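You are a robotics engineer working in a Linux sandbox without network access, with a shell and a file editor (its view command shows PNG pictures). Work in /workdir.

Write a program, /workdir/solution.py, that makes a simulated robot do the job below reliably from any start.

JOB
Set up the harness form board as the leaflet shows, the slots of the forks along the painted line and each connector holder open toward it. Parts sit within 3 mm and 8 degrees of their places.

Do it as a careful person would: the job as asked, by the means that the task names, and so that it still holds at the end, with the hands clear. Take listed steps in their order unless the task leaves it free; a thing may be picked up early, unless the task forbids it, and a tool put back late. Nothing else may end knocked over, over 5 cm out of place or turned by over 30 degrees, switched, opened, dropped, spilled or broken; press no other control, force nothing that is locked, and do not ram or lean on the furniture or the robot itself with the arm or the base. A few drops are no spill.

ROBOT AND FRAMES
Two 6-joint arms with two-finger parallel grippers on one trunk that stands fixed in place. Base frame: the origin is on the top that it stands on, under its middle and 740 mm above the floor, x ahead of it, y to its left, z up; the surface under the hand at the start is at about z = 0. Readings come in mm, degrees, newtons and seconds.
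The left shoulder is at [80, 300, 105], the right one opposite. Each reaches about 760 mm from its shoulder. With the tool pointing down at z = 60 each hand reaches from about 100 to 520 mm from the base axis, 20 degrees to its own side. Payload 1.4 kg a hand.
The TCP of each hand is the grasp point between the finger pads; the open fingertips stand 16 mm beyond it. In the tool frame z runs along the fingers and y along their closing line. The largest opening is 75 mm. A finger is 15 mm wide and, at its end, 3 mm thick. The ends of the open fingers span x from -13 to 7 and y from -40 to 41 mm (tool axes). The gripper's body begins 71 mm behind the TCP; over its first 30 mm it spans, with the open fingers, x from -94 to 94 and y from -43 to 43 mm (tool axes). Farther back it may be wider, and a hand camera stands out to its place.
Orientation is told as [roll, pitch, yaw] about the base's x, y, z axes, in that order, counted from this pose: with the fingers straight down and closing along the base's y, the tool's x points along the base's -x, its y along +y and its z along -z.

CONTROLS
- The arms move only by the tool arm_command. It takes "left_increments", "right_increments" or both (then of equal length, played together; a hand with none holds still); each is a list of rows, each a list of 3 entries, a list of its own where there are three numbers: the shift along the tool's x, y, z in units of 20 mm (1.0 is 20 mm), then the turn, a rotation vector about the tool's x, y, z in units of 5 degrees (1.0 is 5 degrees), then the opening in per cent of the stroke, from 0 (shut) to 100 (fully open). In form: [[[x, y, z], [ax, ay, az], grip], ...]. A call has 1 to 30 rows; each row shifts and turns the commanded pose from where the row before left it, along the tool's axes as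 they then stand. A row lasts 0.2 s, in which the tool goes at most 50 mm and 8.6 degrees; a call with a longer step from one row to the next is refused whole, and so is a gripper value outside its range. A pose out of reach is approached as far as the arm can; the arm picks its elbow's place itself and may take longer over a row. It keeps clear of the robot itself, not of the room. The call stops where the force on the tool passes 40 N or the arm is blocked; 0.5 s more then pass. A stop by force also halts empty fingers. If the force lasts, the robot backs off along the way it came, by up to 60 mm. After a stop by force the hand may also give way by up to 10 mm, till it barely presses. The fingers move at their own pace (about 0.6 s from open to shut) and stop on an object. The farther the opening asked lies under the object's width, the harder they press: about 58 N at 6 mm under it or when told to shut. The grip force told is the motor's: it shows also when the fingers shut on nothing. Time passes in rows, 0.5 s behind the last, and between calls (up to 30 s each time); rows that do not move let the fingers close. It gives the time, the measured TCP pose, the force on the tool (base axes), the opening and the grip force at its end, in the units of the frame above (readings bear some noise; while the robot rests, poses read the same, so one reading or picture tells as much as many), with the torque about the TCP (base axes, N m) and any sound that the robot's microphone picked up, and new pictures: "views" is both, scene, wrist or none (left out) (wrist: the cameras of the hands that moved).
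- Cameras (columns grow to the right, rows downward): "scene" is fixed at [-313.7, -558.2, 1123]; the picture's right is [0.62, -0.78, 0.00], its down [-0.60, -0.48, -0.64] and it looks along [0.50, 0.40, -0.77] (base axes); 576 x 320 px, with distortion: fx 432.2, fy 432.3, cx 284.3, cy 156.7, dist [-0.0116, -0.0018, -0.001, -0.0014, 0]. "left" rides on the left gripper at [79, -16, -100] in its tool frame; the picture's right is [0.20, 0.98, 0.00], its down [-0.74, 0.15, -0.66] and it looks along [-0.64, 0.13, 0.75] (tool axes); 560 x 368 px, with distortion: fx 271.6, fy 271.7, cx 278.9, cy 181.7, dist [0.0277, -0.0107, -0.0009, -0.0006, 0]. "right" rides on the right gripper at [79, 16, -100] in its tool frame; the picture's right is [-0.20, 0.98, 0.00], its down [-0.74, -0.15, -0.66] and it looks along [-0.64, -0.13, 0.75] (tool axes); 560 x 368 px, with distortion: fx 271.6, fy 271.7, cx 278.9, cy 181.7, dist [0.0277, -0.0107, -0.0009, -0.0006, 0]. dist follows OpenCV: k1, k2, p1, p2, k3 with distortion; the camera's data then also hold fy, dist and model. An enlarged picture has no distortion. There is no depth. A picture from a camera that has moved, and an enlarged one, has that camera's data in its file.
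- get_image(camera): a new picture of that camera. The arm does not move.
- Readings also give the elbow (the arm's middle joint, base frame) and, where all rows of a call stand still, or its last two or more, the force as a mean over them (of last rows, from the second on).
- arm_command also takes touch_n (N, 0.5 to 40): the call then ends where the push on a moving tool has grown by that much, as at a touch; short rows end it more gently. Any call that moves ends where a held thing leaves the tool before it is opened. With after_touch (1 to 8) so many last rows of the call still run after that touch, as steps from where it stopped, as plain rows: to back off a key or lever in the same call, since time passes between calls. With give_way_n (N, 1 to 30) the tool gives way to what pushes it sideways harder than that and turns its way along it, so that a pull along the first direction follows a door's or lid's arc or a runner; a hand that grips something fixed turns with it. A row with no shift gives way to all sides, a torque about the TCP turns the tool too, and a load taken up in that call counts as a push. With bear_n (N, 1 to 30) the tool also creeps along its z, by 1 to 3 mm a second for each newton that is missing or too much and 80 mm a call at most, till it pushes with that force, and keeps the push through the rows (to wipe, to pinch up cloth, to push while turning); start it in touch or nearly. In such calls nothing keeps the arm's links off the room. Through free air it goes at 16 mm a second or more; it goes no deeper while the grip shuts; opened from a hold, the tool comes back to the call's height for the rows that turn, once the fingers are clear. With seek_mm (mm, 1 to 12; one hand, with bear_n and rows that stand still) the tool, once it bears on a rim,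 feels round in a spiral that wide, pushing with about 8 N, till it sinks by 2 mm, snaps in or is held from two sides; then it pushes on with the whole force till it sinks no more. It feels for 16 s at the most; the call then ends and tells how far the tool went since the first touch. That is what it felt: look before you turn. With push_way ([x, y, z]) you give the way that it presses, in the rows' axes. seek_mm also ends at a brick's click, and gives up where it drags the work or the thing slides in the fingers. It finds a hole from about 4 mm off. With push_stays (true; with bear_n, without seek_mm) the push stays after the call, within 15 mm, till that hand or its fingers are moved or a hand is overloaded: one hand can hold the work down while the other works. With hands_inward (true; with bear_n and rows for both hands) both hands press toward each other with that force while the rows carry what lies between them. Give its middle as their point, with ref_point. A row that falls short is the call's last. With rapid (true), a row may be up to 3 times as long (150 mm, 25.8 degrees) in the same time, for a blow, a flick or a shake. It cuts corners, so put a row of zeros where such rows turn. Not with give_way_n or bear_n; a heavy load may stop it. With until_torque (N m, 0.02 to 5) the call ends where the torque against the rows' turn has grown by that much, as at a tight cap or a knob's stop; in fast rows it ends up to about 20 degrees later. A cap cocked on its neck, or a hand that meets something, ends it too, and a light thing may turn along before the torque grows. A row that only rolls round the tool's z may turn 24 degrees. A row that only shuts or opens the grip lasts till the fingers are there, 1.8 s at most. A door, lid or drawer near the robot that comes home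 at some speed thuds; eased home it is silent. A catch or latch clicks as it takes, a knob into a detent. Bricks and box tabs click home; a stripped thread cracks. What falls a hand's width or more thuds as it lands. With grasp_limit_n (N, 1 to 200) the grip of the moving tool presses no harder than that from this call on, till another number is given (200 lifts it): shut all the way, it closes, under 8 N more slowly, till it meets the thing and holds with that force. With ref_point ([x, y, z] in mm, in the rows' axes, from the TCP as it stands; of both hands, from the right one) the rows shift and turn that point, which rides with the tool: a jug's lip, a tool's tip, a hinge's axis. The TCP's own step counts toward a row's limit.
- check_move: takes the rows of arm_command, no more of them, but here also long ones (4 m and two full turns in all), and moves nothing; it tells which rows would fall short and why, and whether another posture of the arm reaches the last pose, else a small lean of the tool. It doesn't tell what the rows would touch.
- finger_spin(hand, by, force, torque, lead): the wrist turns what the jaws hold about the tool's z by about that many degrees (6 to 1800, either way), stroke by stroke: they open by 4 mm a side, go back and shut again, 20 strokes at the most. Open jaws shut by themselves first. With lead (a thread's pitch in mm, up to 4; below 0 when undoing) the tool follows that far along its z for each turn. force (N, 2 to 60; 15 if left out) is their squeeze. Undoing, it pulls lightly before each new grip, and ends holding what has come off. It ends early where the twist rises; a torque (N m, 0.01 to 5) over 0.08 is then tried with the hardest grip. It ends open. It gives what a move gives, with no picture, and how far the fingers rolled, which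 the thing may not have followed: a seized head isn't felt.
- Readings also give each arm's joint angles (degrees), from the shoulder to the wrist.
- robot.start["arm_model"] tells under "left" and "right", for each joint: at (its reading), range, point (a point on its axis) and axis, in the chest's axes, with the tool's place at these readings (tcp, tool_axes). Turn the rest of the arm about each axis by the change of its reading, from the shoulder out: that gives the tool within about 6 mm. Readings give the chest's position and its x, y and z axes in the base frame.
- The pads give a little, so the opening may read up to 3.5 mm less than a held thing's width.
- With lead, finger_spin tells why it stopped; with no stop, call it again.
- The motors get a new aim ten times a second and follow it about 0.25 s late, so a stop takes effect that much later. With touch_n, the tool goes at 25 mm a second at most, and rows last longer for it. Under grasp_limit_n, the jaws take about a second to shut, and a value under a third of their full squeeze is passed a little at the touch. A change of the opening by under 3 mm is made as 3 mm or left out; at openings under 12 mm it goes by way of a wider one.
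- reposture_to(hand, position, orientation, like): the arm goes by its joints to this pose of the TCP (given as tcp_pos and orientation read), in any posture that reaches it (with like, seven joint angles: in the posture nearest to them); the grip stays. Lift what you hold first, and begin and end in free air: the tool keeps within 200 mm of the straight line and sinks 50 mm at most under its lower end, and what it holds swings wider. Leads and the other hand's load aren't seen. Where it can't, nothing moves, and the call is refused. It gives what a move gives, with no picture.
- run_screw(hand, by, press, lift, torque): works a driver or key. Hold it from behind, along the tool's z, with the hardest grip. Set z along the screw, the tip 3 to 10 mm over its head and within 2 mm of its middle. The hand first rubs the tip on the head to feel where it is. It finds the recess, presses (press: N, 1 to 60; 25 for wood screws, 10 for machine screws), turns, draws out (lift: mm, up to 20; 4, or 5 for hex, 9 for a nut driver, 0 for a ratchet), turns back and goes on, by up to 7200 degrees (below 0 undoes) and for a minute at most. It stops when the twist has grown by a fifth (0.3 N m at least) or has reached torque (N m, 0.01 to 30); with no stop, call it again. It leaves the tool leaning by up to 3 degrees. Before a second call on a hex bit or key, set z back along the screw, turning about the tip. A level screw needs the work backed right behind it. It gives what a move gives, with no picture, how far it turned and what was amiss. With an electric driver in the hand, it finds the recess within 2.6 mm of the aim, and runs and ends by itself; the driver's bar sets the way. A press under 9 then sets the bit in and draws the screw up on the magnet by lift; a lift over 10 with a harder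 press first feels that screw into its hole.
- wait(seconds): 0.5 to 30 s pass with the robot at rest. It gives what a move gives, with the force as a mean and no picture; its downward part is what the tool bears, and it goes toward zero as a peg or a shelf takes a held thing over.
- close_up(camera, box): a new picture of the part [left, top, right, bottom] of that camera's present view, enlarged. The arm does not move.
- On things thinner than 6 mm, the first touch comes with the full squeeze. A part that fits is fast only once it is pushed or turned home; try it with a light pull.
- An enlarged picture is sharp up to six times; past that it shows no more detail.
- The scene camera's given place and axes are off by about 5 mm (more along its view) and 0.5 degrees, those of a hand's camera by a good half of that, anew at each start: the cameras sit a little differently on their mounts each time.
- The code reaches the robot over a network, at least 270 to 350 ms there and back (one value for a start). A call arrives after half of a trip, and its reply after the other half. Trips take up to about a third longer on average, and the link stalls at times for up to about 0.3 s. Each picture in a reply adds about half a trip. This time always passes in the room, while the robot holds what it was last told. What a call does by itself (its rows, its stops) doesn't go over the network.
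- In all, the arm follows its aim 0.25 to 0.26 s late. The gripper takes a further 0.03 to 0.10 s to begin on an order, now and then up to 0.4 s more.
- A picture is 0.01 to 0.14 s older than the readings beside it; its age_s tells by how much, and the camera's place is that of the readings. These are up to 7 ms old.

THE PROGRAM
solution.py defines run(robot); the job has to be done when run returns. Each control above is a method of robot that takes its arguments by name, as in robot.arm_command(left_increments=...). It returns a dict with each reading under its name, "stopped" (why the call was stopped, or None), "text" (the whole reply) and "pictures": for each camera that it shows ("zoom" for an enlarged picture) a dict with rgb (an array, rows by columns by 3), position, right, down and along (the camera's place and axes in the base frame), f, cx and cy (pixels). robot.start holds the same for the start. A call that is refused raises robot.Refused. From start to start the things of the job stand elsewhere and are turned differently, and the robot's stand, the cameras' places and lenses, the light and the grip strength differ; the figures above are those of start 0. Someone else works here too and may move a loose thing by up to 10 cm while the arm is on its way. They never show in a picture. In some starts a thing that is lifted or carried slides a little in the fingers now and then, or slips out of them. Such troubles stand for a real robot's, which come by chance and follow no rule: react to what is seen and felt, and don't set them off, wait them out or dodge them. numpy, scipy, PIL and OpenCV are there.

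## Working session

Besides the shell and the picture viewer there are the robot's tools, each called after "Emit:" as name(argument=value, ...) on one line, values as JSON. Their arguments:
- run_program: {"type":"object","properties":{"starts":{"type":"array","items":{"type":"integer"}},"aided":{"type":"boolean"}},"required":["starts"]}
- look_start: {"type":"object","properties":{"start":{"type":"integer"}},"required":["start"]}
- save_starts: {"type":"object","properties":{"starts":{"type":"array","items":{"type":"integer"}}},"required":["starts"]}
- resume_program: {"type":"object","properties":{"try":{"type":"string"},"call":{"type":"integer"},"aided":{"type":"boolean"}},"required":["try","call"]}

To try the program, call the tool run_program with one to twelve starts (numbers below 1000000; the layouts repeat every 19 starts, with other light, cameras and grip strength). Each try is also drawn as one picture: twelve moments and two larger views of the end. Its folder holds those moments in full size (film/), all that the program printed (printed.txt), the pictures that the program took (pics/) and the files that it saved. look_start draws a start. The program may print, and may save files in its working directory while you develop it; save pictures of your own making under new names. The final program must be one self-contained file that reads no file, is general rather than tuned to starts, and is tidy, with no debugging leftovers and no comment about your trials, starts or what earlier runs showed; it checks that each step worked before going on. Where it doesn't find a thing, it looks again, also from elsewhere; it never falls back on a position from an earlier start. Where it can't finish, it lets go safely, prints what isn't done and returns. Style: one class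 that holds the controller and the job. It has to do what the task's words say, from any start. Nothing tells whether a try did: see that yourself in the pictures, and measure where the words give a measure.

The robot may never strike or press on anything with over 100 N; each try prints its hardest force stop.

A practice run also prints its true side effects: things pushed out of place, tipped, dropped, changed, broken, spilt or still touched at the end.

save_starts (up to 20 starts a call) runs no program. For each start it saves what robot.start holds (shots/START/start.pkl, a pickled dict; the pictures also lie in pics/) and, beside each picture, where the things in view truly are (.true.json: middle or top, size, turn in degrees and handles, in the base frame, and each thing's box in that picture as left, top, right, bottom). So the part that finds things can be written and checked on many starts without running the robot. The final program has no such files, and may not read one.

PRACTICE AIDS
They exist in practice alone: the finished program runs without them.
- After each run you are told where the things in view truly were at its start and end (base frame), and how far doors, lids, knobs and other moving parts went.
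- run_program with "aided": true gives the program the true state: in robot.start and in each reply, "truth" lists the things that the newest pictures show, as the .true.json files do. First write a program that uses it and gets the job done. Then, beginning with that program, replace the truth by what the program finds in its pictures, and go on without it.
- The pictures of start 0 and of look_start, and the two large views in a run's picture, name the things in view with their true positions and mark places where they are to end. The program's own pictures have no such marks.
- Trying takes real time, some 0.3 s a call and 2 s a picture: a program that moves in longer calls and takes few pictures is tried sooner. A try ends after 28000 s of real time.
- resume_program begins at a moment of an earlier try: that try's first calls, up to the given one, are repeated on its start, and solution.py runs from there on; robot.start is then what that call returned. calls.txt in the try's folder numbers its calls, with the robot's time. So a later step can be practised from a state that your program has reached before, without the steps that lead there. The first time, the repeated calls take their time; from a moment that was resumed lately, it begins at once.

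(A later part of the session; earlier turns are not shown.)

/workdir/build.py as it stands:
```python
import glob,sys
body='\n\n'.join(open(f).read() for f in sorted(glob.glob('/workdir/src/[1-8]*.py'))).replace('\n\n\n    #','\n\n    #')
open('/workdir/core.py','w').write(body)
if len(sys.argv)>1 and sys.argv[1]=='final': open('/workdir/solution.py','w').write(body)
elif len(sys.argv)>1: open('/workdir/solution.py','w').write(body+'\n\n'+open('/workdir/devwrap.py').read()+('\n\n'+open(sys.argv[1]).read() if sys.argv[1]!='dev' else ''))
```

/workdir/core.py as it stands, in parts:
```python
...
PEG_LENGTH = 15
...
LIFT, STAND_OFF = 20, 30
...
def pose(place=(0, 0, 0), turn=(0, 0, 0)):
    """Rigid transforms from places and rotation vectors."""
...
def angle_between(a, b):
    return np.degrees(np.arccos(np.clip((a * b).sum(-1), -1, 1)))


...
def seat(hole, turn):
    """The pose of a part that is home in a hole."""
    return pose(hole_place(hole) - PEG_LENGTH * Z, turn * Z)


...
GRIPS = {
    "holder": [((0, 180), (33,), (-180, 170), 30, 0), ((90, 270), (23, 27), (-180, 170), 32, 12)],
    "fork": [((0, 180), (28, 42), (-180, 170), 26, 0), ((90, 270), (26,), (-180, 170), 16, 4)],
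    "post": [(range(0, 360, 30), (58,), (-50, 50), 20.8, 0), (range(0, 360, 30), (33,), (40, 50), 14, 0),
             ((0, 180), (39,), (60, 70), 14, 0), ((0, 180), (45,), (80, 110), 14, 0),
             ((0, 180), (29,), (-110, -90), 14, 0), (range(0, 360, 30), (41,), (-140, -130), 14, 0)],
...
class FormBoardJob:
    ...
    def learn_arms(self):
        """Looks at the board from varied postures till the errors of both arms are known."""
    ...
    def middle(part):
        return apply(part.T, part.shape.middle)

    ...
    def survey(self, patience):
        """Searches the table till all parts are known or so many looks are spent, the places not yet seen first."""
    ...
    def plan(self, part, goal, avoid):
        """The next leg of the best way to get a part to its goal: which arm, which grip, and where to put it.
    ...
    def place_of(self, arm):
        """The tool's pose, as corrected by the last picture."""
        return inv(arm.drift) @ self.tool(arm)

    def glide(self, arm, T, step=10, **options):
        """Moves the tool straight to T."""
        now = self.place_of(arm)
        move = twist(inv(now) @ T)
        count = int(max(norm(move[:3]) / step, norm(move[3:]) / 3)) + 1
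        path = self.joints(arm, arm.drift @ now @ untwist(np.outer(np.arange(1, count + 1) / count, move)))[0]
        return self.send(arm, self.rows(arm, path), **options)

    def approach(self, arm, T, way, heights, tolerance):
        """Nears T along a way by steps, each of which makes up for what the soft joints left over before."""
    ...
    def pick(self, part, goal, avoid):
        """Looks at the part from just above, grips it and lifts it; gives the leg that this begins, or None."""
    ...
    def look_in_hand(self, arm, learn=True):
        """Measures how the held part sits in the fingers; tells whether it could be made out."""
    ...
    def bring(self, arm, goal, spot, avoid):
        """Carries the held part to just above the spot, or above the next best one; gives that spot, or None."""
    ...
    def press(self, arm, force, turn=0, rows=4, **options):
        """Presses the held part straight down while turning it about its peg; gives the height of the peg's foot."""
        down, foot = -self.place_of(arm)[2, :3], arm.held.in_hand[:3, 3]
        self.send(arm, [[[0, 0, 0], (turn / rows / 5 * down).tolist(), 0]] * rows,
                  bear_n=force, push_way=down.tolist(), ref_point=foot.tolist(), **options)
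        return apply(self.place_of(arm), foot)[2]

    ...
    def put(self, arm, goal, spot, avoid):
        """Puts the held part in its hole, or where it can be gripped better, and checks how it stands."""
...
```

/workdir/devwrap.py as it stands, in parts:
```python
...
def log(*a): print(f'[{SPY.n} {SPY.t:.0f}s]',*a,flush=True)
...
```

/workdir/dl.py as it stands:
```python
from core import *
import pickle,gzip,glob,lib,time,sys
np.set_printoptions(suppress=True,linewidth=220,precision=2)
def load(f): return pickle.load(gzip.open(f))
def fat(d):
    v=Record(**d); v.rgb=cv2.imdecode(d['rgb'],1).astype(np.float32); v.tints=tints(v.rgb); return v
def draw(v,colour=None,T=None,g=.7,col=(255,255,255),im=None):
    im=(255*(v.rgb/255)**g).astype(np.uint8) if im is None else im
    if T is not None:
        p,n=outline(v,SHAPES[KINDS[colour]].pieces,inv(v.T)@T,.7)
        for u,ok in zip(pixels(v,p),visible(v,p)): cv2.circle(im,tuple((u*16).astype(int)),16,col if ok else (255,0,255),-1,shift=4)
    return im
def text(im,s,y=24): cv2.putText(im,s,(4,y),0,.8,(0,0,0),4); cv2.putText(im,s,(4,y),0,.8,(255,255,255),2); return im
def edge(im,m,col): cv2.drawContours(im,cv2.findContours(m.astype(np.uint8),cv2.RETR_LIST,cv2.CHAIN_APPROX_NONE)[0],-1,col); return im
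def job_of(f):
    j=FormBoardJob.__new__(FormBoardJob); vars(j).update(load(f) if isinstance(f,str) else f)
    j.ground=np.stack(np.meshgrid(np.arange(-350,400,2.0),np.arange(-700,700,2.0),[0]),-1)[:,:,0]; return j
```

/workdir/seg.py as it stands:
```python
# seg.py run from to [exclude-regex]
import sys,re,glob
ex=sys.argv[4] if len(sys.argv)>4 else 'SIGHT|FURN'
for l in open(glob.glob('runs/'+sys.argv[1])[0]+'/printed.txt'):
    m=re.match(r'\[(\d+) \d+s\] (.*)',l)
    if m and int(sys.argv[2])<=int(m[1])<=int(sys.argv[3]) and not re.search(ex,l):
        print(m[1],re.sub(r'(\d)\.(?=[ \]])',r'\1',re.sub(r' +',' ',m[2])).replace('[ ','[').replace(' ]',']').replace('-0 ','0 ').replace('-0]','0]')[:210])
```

View /workdir/tmp/m.png

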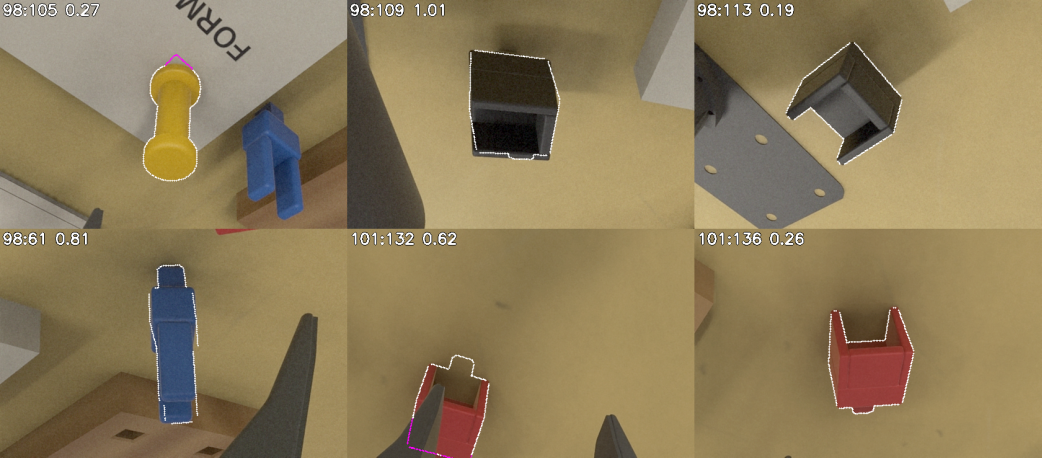

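```bash
cd /workdir; X='SIGHT|FURN|FINGERS|TAKE|RELEASE'; python seg.py '019_start101' 345 415 "$X|glide True" | cut -c1-260; echo; python seg.py '019_start100' 213 218 "$X"; python seg.py 019_start100 0 75 | grep 'ID yel'; echo; python seg.py '019_start96' 209 213 "$X"; python seg.py 019_start98 0 78 | grep -E 'ID bla|NEXT'
```

```text
345 ID blue at [-220.4 -80.4 8] tilt 91.2 yaw -103.4 up [1 0.02 -0.02] | err [-0.4 0.6 0] dtilt 1.2 doubt 0.30 lead 0.25 [0 0.87 0.37] dist 185 0.2s
345 NEXT blue 2.7s ('blue at [-220.4 -80.4 7.9] tilt 90.0 yaw -13.7 up [1 0 0] | err [-0.4 0.6 -0.1] dtilt -0.0', array([-70., -78]))
345 PLAN blue 0.2s 64 ['right lean -55 close 180 tip [-1 0 41] -> [-70 -78 5] up']
348 CHECK right hand would fall short: row 21, 22, 23, 24, 25, 26, 27, 28, 29, 30 (row 21: the arm would meet the robot's body; short by 9.0 mm and 0.0 degrees; no clear posture reaches the last pose from here; it 
348 PLAN blue 0.2s 84 ['right lean 40 close 0 tip [-1 0 41] -> [-70 -78 5] up']
353 ID blue at [-218.3 -79 7.2] tilt 90.3 yaw -90.3 up [1 0.01 -0.01] | err [1.7 2 -0.8] dtilt 0.3 doubt 0.38 lead 0.25 [0.01 0.83 0.41] dist 182 0.2s
353 PLAN blue 0.2s 82 ['right lean 40 close 0 tip [-1 0 41] -> [-70 -78 5] up']
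360 NOWAY right [102 -29 153 32 135 57] [19 -7 137 37 53 114] (array([5.27, 13.97]), array([13.54, 33.97]))
360 PLAN blue 0.2s 89 ['right lean 40 close 0 tip [-1 0 41] -> [-70 156 5] up', 'left lean -10 close 180 tip [-2 0 31] -> [-70 -78 5] up']
360 NOWAY right [102 -29 153 32 135 57] [82 44 66 63 130 -101] (array([5.27, 13.92]), array([13.54, 33.96]))
360 PLAN blue 0.2s 86 ['right lean 40 close 0 tip [-1 0 41] -> [0 -156 5] up', 'right lean 0 close 180 tip [0 0 31] -> [-70 -78 5] up']
360 NOWAY right [102 -29 153 32 135 57] [0 9 119 54 51 89] (array([5.27, 13.98]), array([13.54, 33.98]))
360 PLAN blue 0.2s 86 ['right lean 40 close 0 tip [-1 0 41] -> [-70 -78 5] up', 'right lean -5 close 180 tip [-1 0 31] -> [-70 -78 5] up']
360 NOWAY right [102 -29 153 32 135 57] [73 -6 135 39 129 -112] (array([5.27, 13.97]), array([13.54, 33.97]))
360 PLAN blue 0.2s 92 ['right lean 40 close 0 tip [-1 0 41] -> [0 78 5] up', 'left lean -10 close 180 tip [-2 0 31] -> [-70 -78 5] up']
360 NOWAY right [102 -29 153 32 135 57] [70 28 93 44 128 -115] (array([5.27, 6.69]), array([13.54, 33.95]))
360 PLAN blue 0.5s 127 ['right lean 40 close 0 tip [-1 0 41] -> [-237 -55 8] bed', 'right lean -55 close 180 tip [-1 0 41] -> [-70 -78 5] up']
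360 NOWAY right [102 -29 153 32 135 57] [42 -17 143 47 41 -79] (array([5.27, 22.65]), array([13.54, 22.65]))
360 PLAN blue 1.2s 172 ['right lean 40 close 0 tip [-1 0 41] -> [-195 -63 8] bed', 'right lean 80 close 0 tip [-1 0 42] -> [-237 -55 8] bed', 'right lean -55 close 180 tip [-1 0 41] -> [-70 -78 5] up']
364 HELD blue change [1 -0.1 -0.2 0 0.1 0] doubt 0.34 lead 0.25 [0 0.77 0.21] 0.0s blue at [-219.3 -79.6 38.8] tilt 89.9 yaw -33.8 up [1 0.01 0] | err [1.7 0.4 -0.2] dtilt -0.1
367 PRESS (3,) {'rows': 6} -> 8.3 moved [1.45 2.18 -5.22] [0.6 -0.7 -0.1] F [-1.8 -0.5 5]
367 LOWER True ['right']
372 ID blue at [-215.8 -76.1 7.3] tilt 90.3 yaw -93.9 up [1 0.01 -0.01] | err [1.2 1.9 -0.7] dtilt 0.3 doubt 0.37 lead 0.25 [0.01 0.85 0.43] dist 177 0.2s
372 NEXT blue 2.0s ('blue at [-217.5 -77 7.9] tilt 90.0 yaw -4.8 up [1 0 0] | err [-0.5 1 -0.1] dtilt -0.0', array([-70., -78]))
372 PLAN blue 0.5s 111 ['right lean 55 close 0 tip [-1 0 41] -> [-70 -78 5] up', 'right lean -5 close 180 tip [-1 0 31] -> [-70 -78 5] up']
376 ID blue at [-215 -77.3 6.8] tilt 90.8 yaw 172.9 up [1 -0.01 -0.01] | err [2 0.7 -1.2] dtilt 0.8 doubt 0.32 lead 0.25 [0.01 0.9 0.37] dist 182 0.2s
376 PLAN blue 0.3s 110 ['right lean 55 close 0 tip [-1 0 41] -> [-70 -78 5] up', 'right lean -5 close 180 tip [-1 0 31] -> [-70 -78 5] up']
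388 HELD blue change [1 -0.1 -0.2 0 -0.3 0] doubt 0.43 lead 0.25 [0.04 0.85 0.26] 0.0s blue at [-71.6 -78.4 65.1] tilt 1.1 yaw 180.0 | err [0.4 -0.4 0.1] dtilt 0.1 dyaw -0.0
393 PRESS (7,) {'rows': 10} -> 16.0 moved [-0.39 -0.69 -6.85] [-0.4 -1.5 -0.1] F [-12.1 -1.7 11]
394 PRESS (6, 8) {} -> 16.3 moved [-0.02 2.14 0.38] [0 0.3 -7.4] F [-10.2 -2.7 8.4]
395 REPLY ['right hand out of reach, approached as far as the arm can: row 4 (row 4: joint 6 at its end (1 is at the shoulder); short by 1.0 mm and 3.0 degrees)']
395 PRESS (6, -16) {} -> 16.2 moved [-0.08 -2.88 -0.14] [0.2 -0.2 11.7] F [-10.6 1.4 5.9]
396 PRESS (6, 24) {} -> 17.1 moved [-0.36 5.08 0.65] [-0.8 -0.8 -22.8] F [-9.1 -0.4 8.5]
397 REPLY ['right hand out of reach, approached as far as the arm can: row 4 (row 4: joint 6 at its end (1 is at the shoulder); short by 2.0 mm and 8.0 degrees)']
397 PRESS (6, -32) {} -> 16.8 moved [-0.3 -5.66 -0.29] [1.2 -0.1 23.1] F [-5.6 -3.4 7.3]
398 PRESS (6, 16) {} -> 16.3 moved [-1.05 4.32 -0.78] [-0.8 -1.1 -15] F [-6.5 -3.6 8]
400 HELD blue change [0.3 -0.1 0.1 -0.1 -0.3 0] doubt 0.33 lead 0.25 [0.01 0.83 0.28] 0.0s blue at [-71.3 -77.4 47.9] tilt 3.8 yaw 169.8 | err [-0.3 -0.4 -0.1] dtilt -0.2 dyaw -0.2
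400 INSERT False ['right']
405 HELD blue change [-0.2 -0.1 0 -0.1 0.1 0] doubt 0.40 lead 0.25 [0.04 0.85 0.26] 0.0s blue at [-70 -78.9 59.9] tilt 1.8 yaw 179.8 | err [0 0.1 -0.1] dtilt -0.2 dyaw -0.2
408 PRESS (7,) {'rows': 10} -> 4.5 moved [0.78 -1.54 -18.31] [0.1 -1.8 -0.4] F [-9.3 1.1 3.5]
410 HELD blue change [0.3 -0.1 0 -0.1 -0.4 0] doubt 0.33 lead 0.25 [0.02 0.85 0.26] 0.0s blue at [-70.3 -77.8 35.3] tilt 1.8 yaw -179.7 | err [-0.3 -0.8 -0.7] dtilt -0.2 dyaw 0.3
410 INSERT True ['right']
415 ID blue at [-69.6 -77.3 35.1] tilt 0.8 yaw -179.2 | err [0.4 -0.3 -0.9] dtilt 0.8 dyaw 0.8 doubt 0.31 lead 0.25 [0.01 0.88 0.4] dist 192 0.2s
415 NEXT blue 1.2s ('blue at [-70 -78 35.5] tilt 0.0 yaw 0.0 | err [0 -1 -0.5] dtilt 0.0 dyaw 0.0', array([-70., -78]))
415 PLAN blue 0.2s 35 ['right lean 0 close 0 tip [0 0 31] -> [-70 -78 5] up']

213 ID yellow at [-0.9 -78.1 35.6] tilt 2.4 yaw 90.9 | err [-0.8 0.8 -0.4] dtilt 2.4 dyaw 0.4 doubt 0.20 lead 0.25 [0 1 0.48] dist 183 0.3s
213 NEXT yellow 0.1s None
213 NUDGE ('yellow',) {'by_dragging': False}
213 INSPECT [-144 70 11] 0
217 ID yellow at [-144.3 69.1 13.7] tilt 87.2 yaw -64.2 up [0.98 0.21 0.05] | err [0.6 -1.3 2.7] dtilt -3.8 doubt 0.37 lead 0.05 [0 0.88 0.53] dist 215 0.3s
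217 NEXT yellow 1.4s ('yellow at [-143.4 70.8 10.9] tilt 90.0 yaw -76.7 up [0.98 0.21 0] | err [1.5 0.4 -0.1] dtilt -1.0', array([70., -78]))
217 PLAN yellow 1.3s 225 ['left lean 85 close 12 tip [-5 -1 45] -> [76 18 31] bed', 'left lean 40 close 12 tip [-3 -1 54] -> [70 -78 5] up']
23 ID yellow at [-132.7 -113.3 30.5] tilt 2.2 yaw -8.4 | err [0.8 1.4 -0.5] dtilt 2.2 dyaw -0.9 doubt 0.41 lead 0.03 [0.05 0.91 0.24] dist 459 0.3s
51 ID yellow at [-143.9 69 11.3] tilt 88.0 yaw -65.5 up [0.98 0.2 0.04] | err [1 -1.4 0.3] dtilt -3.0 doubt 0.23 lead 0.01 [0 0.9 0.32] dist 469 0.3s
73 ID yellow at [197.8 297 25.6] tilt 2.2 yaw -91.6 | err [-2.2 -2.5 -5.4] dtilt 2.2 dyaw 1.9 doubt 0.28 lead 0.05 [0 0.95 0.32] dist 344 0.3s

209 PRESS (6, -16) {} -> 13.9 moved [0.46 -0.66 -3.75] [-0.2 0.3 14.7] F [1.6 0.3 1]
210 PRESS (6, 24) {} -> 11.9 moved [-0.04 -0.2 -2] [-0.3 -0.1 -18.4] F [1.9 0.8 9.3]
211 REPLY ["left hand out of reach, approached as far as the arm can: row 1 (row 1: the arm would meet the robot's body; short by 0.0 mm and 0.0 degrees)"]
211 PRESS (16,) {'rows': 6} -> 11.6 moved [-0.22 0.28 -0.3] [-0.3 -0.1 -0.2] F [0.7 0.1 12.3]
213 HELD yellow change [-0.6 0.4 -0.7 1.2 0.9 0.8] doubt 0.24 lead 0.25 [0 0.93 0.34] 0.1s yellow at [-70.2 78.1 41.8] tilt 1.5 yaw -100.2 | err [-0.1 -0.5 -0.2] dtilt 0.5 dyaw -5.8
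213 INSERT True ['left']
55 ID black at [-157.6 -202.7 27.8] tilt 169.8 yaw -87.3 up [0.12 0.13 -0.98] | err [6.8 -4.4 5.8] dtilt 169.8 dyaw 87.7 doubt 0.75 lead 0.02 [0.01 0.75 0.76] dist 227 2.0s
77 NEXT black 1.3s ('yellow at [-108.3 -218.8 30.2] tilt 0.0 yaw -22.1 | err [2.8 -0.4 -0.8] dtilt 0.0 dyaw 0.9', array([70., 156]))
```

```bash
cd /workdir && cat > x4.py <<'E'
LIMIT=1500
def main(job):
    job.learn_arms(); job.survey(40)
    part=min([p for p in job.parts if p.colour=='blue'],key=lambda p:norm(job.middle(p)))
    for lean,goals in ((-50,[seat((1,2),t) for t in (0,90)]),(45,[seat(h,t) for h in((1,1),(1,3)) for t in (0,90)]),(0,[seat((0,2),0)])):
        GRIPS['fork']=[((0,180),(42,),(lean,lean),26,0)]
        legs=[job.plan(part,g,[]) for g in goals]; k=np.argmin([l.cost if l else 1e9 for l in legs]); goal=goals[k]
        leg=job.pick(part,goal,[])
        if not leg: continue
        arm=leg.arm; spot=job.bring(arm,goal,leg.spot,[])
        for off in ((2,0),(-2,0),(0,2),(0,-2)):
            for name,f,opt in (('A',7,{}),('B',16,{}),('C',8,dict(give_way_n=1.5)),('D',3,{})):
                job.look_in_hand(arm,False)
                T=pose((*off,0))@spot@inv(part.in_hand)
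                job.approach(arm,T,Z,(LIFT+2,PEG_LENGTH+2.5),0.5)
                try: h=job.press(arm,f,rows=14,**opt)
                except SPY.Refused as e: h=-1; log('REF',e)
                P=job.place_of(arm)@part.in_hand
                log('RES',lean,off,name,f'{h:.1f}',(P[:2,3]-spot[:2,3]).round(1),'tilt',angle_between(P[:3,2],Z).round(1),arm.force)
                job.glide(arm,pose((LIFT+6)*Z)@spot@inv(part.in_hand),6)
        job.put(arm,goal,spot,[])
E
python build.py x4.py
```

```text
(no output)
```

Emit:
run_program(starts=[0], aided=true)

```text
start 0: the program ran to its end; ended at 776 s after 576 calls; force stops 0; side effects: none; picture: runs/020_start0/film.png
truly, at the start (base frame, mm): routing fork middle [324.0, 457.0, 31.0], turned -38.0 degrees; routing fork middle [575.0, 318.0, 31.0], turned 122.0 degrees; routing fork middle [362.0, -346.0, 31.0], turned 161.0 degrees; routing fork middle [182.0, -157.0, 31.0], turned 178.0 degrees; corner post middle [486.0, 377.0, 31.0], turned 143.0 degrees; corner post middle [294.0, 254.0, 31.0], turned -144.0 degrees; corner post middle [553.0, -262.0, 31.0], turned -25.0 degrees; red connector holder middle [454.0, 234.0, 22.0], turned -72.0 degrees; green connector holder middle [111.0, 30.0, 22.0], turned -19.0 degrees; black connector holder middle [451.0, -361.0, 22.0], turned -101.0 degrees; peg block middle [349.0, 338.0, 11.0], turned -91.0 degrees; peg block middle [335.0, -252.0, 11.0], turned -91.0 degrees; orange fuse middle [319.0, -482.0, 25.0], turned -91.0 degrees; green fuse middle [269.0, -480.0, 25.0], turned -91.0 degrees; red fuse middle [318.0, -522.0, 25.0], turned -91.0 degrees; yellow fuse middle [219.0, -479.0, 25.0], turned -91.0 degrees
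truly, at the end (base frame, mm): routing fork middle [575.0, 318.0, 31.0], turned 122.0 degrees; routing fork middle [362.0, -346.0, 31.0], turned 161.0 degrees; routing fork middle [392.0, 41.0, 36.0], turned 179.0 degrees; corner post middle [486.0, 377.0, 31.0], turned 143.0 degrees; corner post middle [294.0, 254.0, 31.0], turned -144.0 degrees; corner post middle [553.0, -262.0, 31.0], turned -25.0 degrees; red connector holder middle [454.0, 234.0, 22.0], turned -72.0 degrees; green connector holder middle [111.0, 30.0, 22.0], turned -19.0 degrees; black connector holder middle [451.0, -361.0, 22.0], turned -101.0 degrees; form board leaflet middle [603.0, 46.0, 133.0], turned -91.0 degrees; peg block middle [335.0, -252.0, 11.0], turned -91.0 degrees; peg block middle [349.0, 338.0, 11.0], turned -91.0 degrees; green fuse middle [269.0, -480.0, 25.0], turned -91.0 degrees; yellow fuse middle [219.0, -479.0, 25.0], turned -91.0 degrees; orange fuse middle [319.0, -482.0, 25.0], turned -91.0 degrees; green fuse middle [268.0, -520.0, 25.0], turned -91.0 degrees


































































































































































































































































































































































































































































































































































































































































































































































































































































































































































































































































































































































































































































































































































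














































































































































































































































































































































































































































































































































































































































































































































































































































































































































































































































































































































































calls 576 pics 158 sim 775s real 612s (robot 575s)
```

```bash
cd /workdir && python rep.py '020*'; python seg.py '020*' 0 2000 | grep -E 'RES |REF' | grep -v PRESS
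```

```text
020_start0 i*6 in*3 «calls 576 pics 158 sim 775s real 612s (robot 575s)»
104 RES -50 (2, 0) A 18.5 [9 2] tilt 2.0 [-2.3 -2.3 8.2]
113 RES -50 (2, 0) B 17.3 [9.7 0.4] tilt 3.1 [-7.4 -3.5 16.2]
119 RES -50 (2, 0) C 18.6 [9.2 1.2] tilt 2.3 [-4 2.3 10.9]
127 RES -50 (2, 0) D 19.0 [6.2 1.7] tilt 1.4 [-0.6 -0.9 6.1]
133 RES -50 (-2, 0) A 3.9 [0.2 -0.9] tilt 0.7 [-3.4 -0.2 9.8]
143 RES -50 (-2, 0) B 2.0 [0.9 -1.4] tilt 1.4 [-8.3 -4.4 16.4]
151 RES -50 (-2, 0) C 3.2 [0.3 -0.3] tilt 0.8 [-4 -5.5 6.6]
160 RES -50 (-2, 0) D 15.1 [-0.1 -0.4] tilt 0.6 [-3.6 -0.5 5.2]
170 RES -50 (0, 2) A 17.3 [1.6 1.5] tilt 1.3 [-4.8 0.5 10]
176 RES -50 (0, 2) B 16.5 [2.1 0] tilt 1.6 [-10.2 0.9 15.8]
186 RES -50 (0, 2) C 18.2 [2.2 1.2] tilt 1.7 [-4.8 0.3 9.2]
196 RES -50 (0, 2) D 17.6 [1.5 1.9] tilt 1.0 [-2.1 1 5.1]
202 RES -50 (0, -2) A 17.7 [1.7 -2.7] tilt 1.0 [-5.7 -2 7.4]
212 RES -50 (0, -2) B 2.3 [0.8 -1.7] tilt 0.8 [-10.3 -3.2 17.4]
220 RES -50 (0, -2) C 17.3 [1.3 -2.3] tilt 1.7 [-2.6 0.8 7.3]
227 RES -50 (0, -2) D 18.1 [1.5 -2.5] tilt 0.9 [-2.9 -4.9 3.2]
270 RES 45 (2, 0) A 15.2 [3.3 -1.1] tilt 1.9 [-5.3 -2.3 7.7]
280 RES 45 (2, 0) B 13.8 [5.9 -2.2] tilt 4.4 [-14.7 -1.3 17.1]
290 RES 45 (2, 0) C 18.2 [2.7 -2.2] tilt 2.8 [-4.5 -0.8 8.9]
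300 RES 45 (2, 0) D 15.4 [3.3 -0.9] tilt 0.7 [-3.8 -0.4 5.8]
307 RES 45 (-2, 0) A 2.6 [0.7 -0.6] tilt 1.4 [-5.4 -1.2 9.7]
314 RES 45 (-2, 0) B 1.7 [2.2 -0.9] tilt 3.8 [-14.5 -5.9 15.7]
321 RES 45 (-2, 0) C 2.8 [0.9 -0.3] tilt 2.4 [-5.3 -3.3 8.6]
328 RES 45 (-2, 0) D 3.6 [0.4 -0.5] tilt 1.2 [-2.3 -0.9 6.8]
338 RES 45 (0, 2) A 16.1 [2.7 1] tilt 2.2 [-6.1 -3.1 9.3]
345 RES 45 (0, 2) B 13.3 [3.6 -0.4] tilt 4.4 [-14 -4.1 16.5]
352 RES 45 (0, 2) C 17.6 [2.2 1.5] tilt 3.8 [-4.4 -1.5 9.1]
358 RES 45 (0, 2) D 16.1 [2.8 0.3] tilt 1.5 [-1.8 -2.2 5.8]
368 RES 45 (0, -2) A 14.7 [2.5 -1.5] tilt 2.0 [-8.1 -5 8.3]
378 RES 45 (0, -2) B 15.2 [5 -3.4] tilt 5.8 [-15 -4.5 16.8]
386 RES 45 (0, -2) C 6.4 [-0.1 -0.3] tilt 1.5 [0.2 1.7 2.6]
396 RES 45 (0, -2) D 17.2 [2.2 -1.8] tilt 1.0 [-3 0.6 4.8]
439 RES 0 (2, 0) A 4.2 [0 0.2] tilt 0.1 [5 -4.2 8.6]
445 RES 0 (2, 0) B 3.2 [0.2 0.1] tilt 0.4 [0.5 1 15.7]
455 RES 0 (2, 0) C 4.2 [0.4 0.6] tilt 0.4 [-5.1 3.8 3.5]
465 RES 0 (2, 0) D 5.1 [0.8 -0.1] tilt 0.1 [6.6 -5.2 2.9]
475 RES 0 (-2, 0) A 4.0 [-0.7 -0.2] tilt 0.5 [6.3 -2.9 8.7]
484 RES 0 (-2, 0) B 2.7 [-0.9 -0.6] tilt 1.0 [-0.8 2.1 14.2]
490 RES 0 (-2, 0) C 18.4 [-2.5 0.3] tilt 0.4 [4.9 -3.9 12.6]
496 RES 0 (-2, 0) D 7.3 [-0.1 -0.2] tilt 0.7 [0.2 0.4 -1.3]
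502 RES 0 (0, 2) A 3.7 [0.8 0.5] tilt 0.7 [6.6 -5 10.7]
508 RES 0 (0, 2) B 3.2 [0.6 0.8] tilt 0.6 [6.2 -4.4 17.1]
518 RES 0 (0, 2) C 3.2 [0.2 0.7] tilt 0.6 [5.7 -4 9.7]
526 RES 0 (0, 2) D 5.1 [0.7 0.8] tilt 0.3 [-2.3 1.1 -2]
535 RES 0 (0, -2) A 2.7 [-0.7 -0.9] tilt 0.2 [6.2 -2.3 10.7]
542 RES 0 (0, -2) B 2.0 [-0.8 -1.3] tilt 0.4 [3.2 -1.7 16.1]
552 RES 0 (0, -2) C 3.1 [-0.1 -0.5] tilt 0.3 [8.1 -4.2 9.3]
561 RES 0 (0, -2) D 6.2 [-0.1 -1.2] tilt 0.3 [2.9 -0.1 1.2]
```

```bash
cd /workdir
cat t8.py; cat t6.py; python t6.py 019_start98/id_0055 019_start98/id_0109 019_start98/id_0061 019_start102/held_0088
```

```text
# t8.py <runglob> held|id : refit dumps, compare with truth
from dl import *
from multiprocessing import Pool
cv2.setNumThreads(1)
def err(d,T):
    t=d['truth']; sh=SHAPES[KINDS[d['colour']]]
    if t is None: return np.zeros(5)
    p=360/len(sh.turns); yaw=np.degrees(np.arctan2(T[1,0],T[0,0])); m=apply(T,sh.middle)
    return np.r_[m-t['w']+.5*Z,angle_between(T[:3,2],Z)-t['tilt'],((yaw-t['wyaw']+p/2)%p-p/2)*(t['tilt']<30)*(not(d['colour']=='yellow' and 33<t['w'][2]<50))]
def one(f):
    d=load(f); v=fat(d['view']); sh=SHAPES[KINDS[d['colour']]]
    if '015_' in f and 'tool' in d:
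        w={'holder':30 if abs(d['in_hand'][1,1])>.7 else 32,'fork':26 if abs(d['in_hand'][1,1])>.7 else 16,'post':20.8 if apply(inv(d['in_hand']),5*Z)[2]>50 else 14}[KINDS[d['colour']]]
        v.depth=np.where(v.gripper>0,np.minimum(gripper_depth(v,inv(d['tool'])@v.T,w-1)[1],v.ground),v.depth)
    part=Record(colour=d['colour'],shape=sh,T=d['T0'],lead=d['lead0'],in_hand=d.get('in_hand')); t0=time.time()
    r=held_pose(v,part,d['tool']) if 'tool' in d else identify(v,part,d['place'],d['supports'])
    return f,d['colour'],d['doubt'],err(d,d['T']),r,err(d,r.T),time.time()-t0
if __name__=='__main__':
    R=Pool(2).map(one,[f for f in sorted(glob.glob(f'runs/{sys.argv[1]}/{sys.argv[2]}_*')) if len(sys.argv)<4 or abs(load(f)['in_hand'][1,3])<1e-6]); ims=[]
    for f,c,d0,e0,r,e,t in R:
        if r.doubt>.65 or norm(e[:3])>(4 if sys.argv[2]=='held' else 7) or abs(e[3])>4 or abs(e[4])>8:
            print(f[10:-4],c,f'{d0:.2f}->{r.doubt:.2f} lead {r.lead:.2f}',np.array(r.terms),e.round(1)); ims.append(text(draw(fat(load(f)['view']),c,r.T),f[14:-4]))
    for k,dk in((3,lambda x:x[2]),(5,lambda x:x[4].doubt)): print(len(R),'fail',sum(dk(x)>.8 for x in R),'unclear',sum(dk(x)>.45 for x in R),'p50/p90',*np.percentile([abs(x[k]) for x in R],[50,90],axis=0))
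    print('time',np.mean([x[-1] for x in R]))
    if ims: lib.sheet(ims[:20],5,f=.5)
from dl import *
ims=[]
for f in sys.argv[1:]:
    d=load(f'runs/{f}.pkz'); v=fat(d.get('view',d)); im=draw(v,d.get('colour'),d['T'] if 'view' in d else None)
    edge(im,v.clutter>0,(255,0,0))
    for c,col in (('blue',(0,255,255)),('green',(0,255,0)),('black',(255,255,0)),('red',(255,128,255)),('yellow',(255,128,0))):
        if d.get('colour',c)==c: edge(im,(v.tints[c]>0)&(v.clutter==0),col)
    ims.append(text(im,f.split('start')[1]))
lib.sheet(ims,min(3,len(ims)),f=1 if len(ims)<3 else .8)
```

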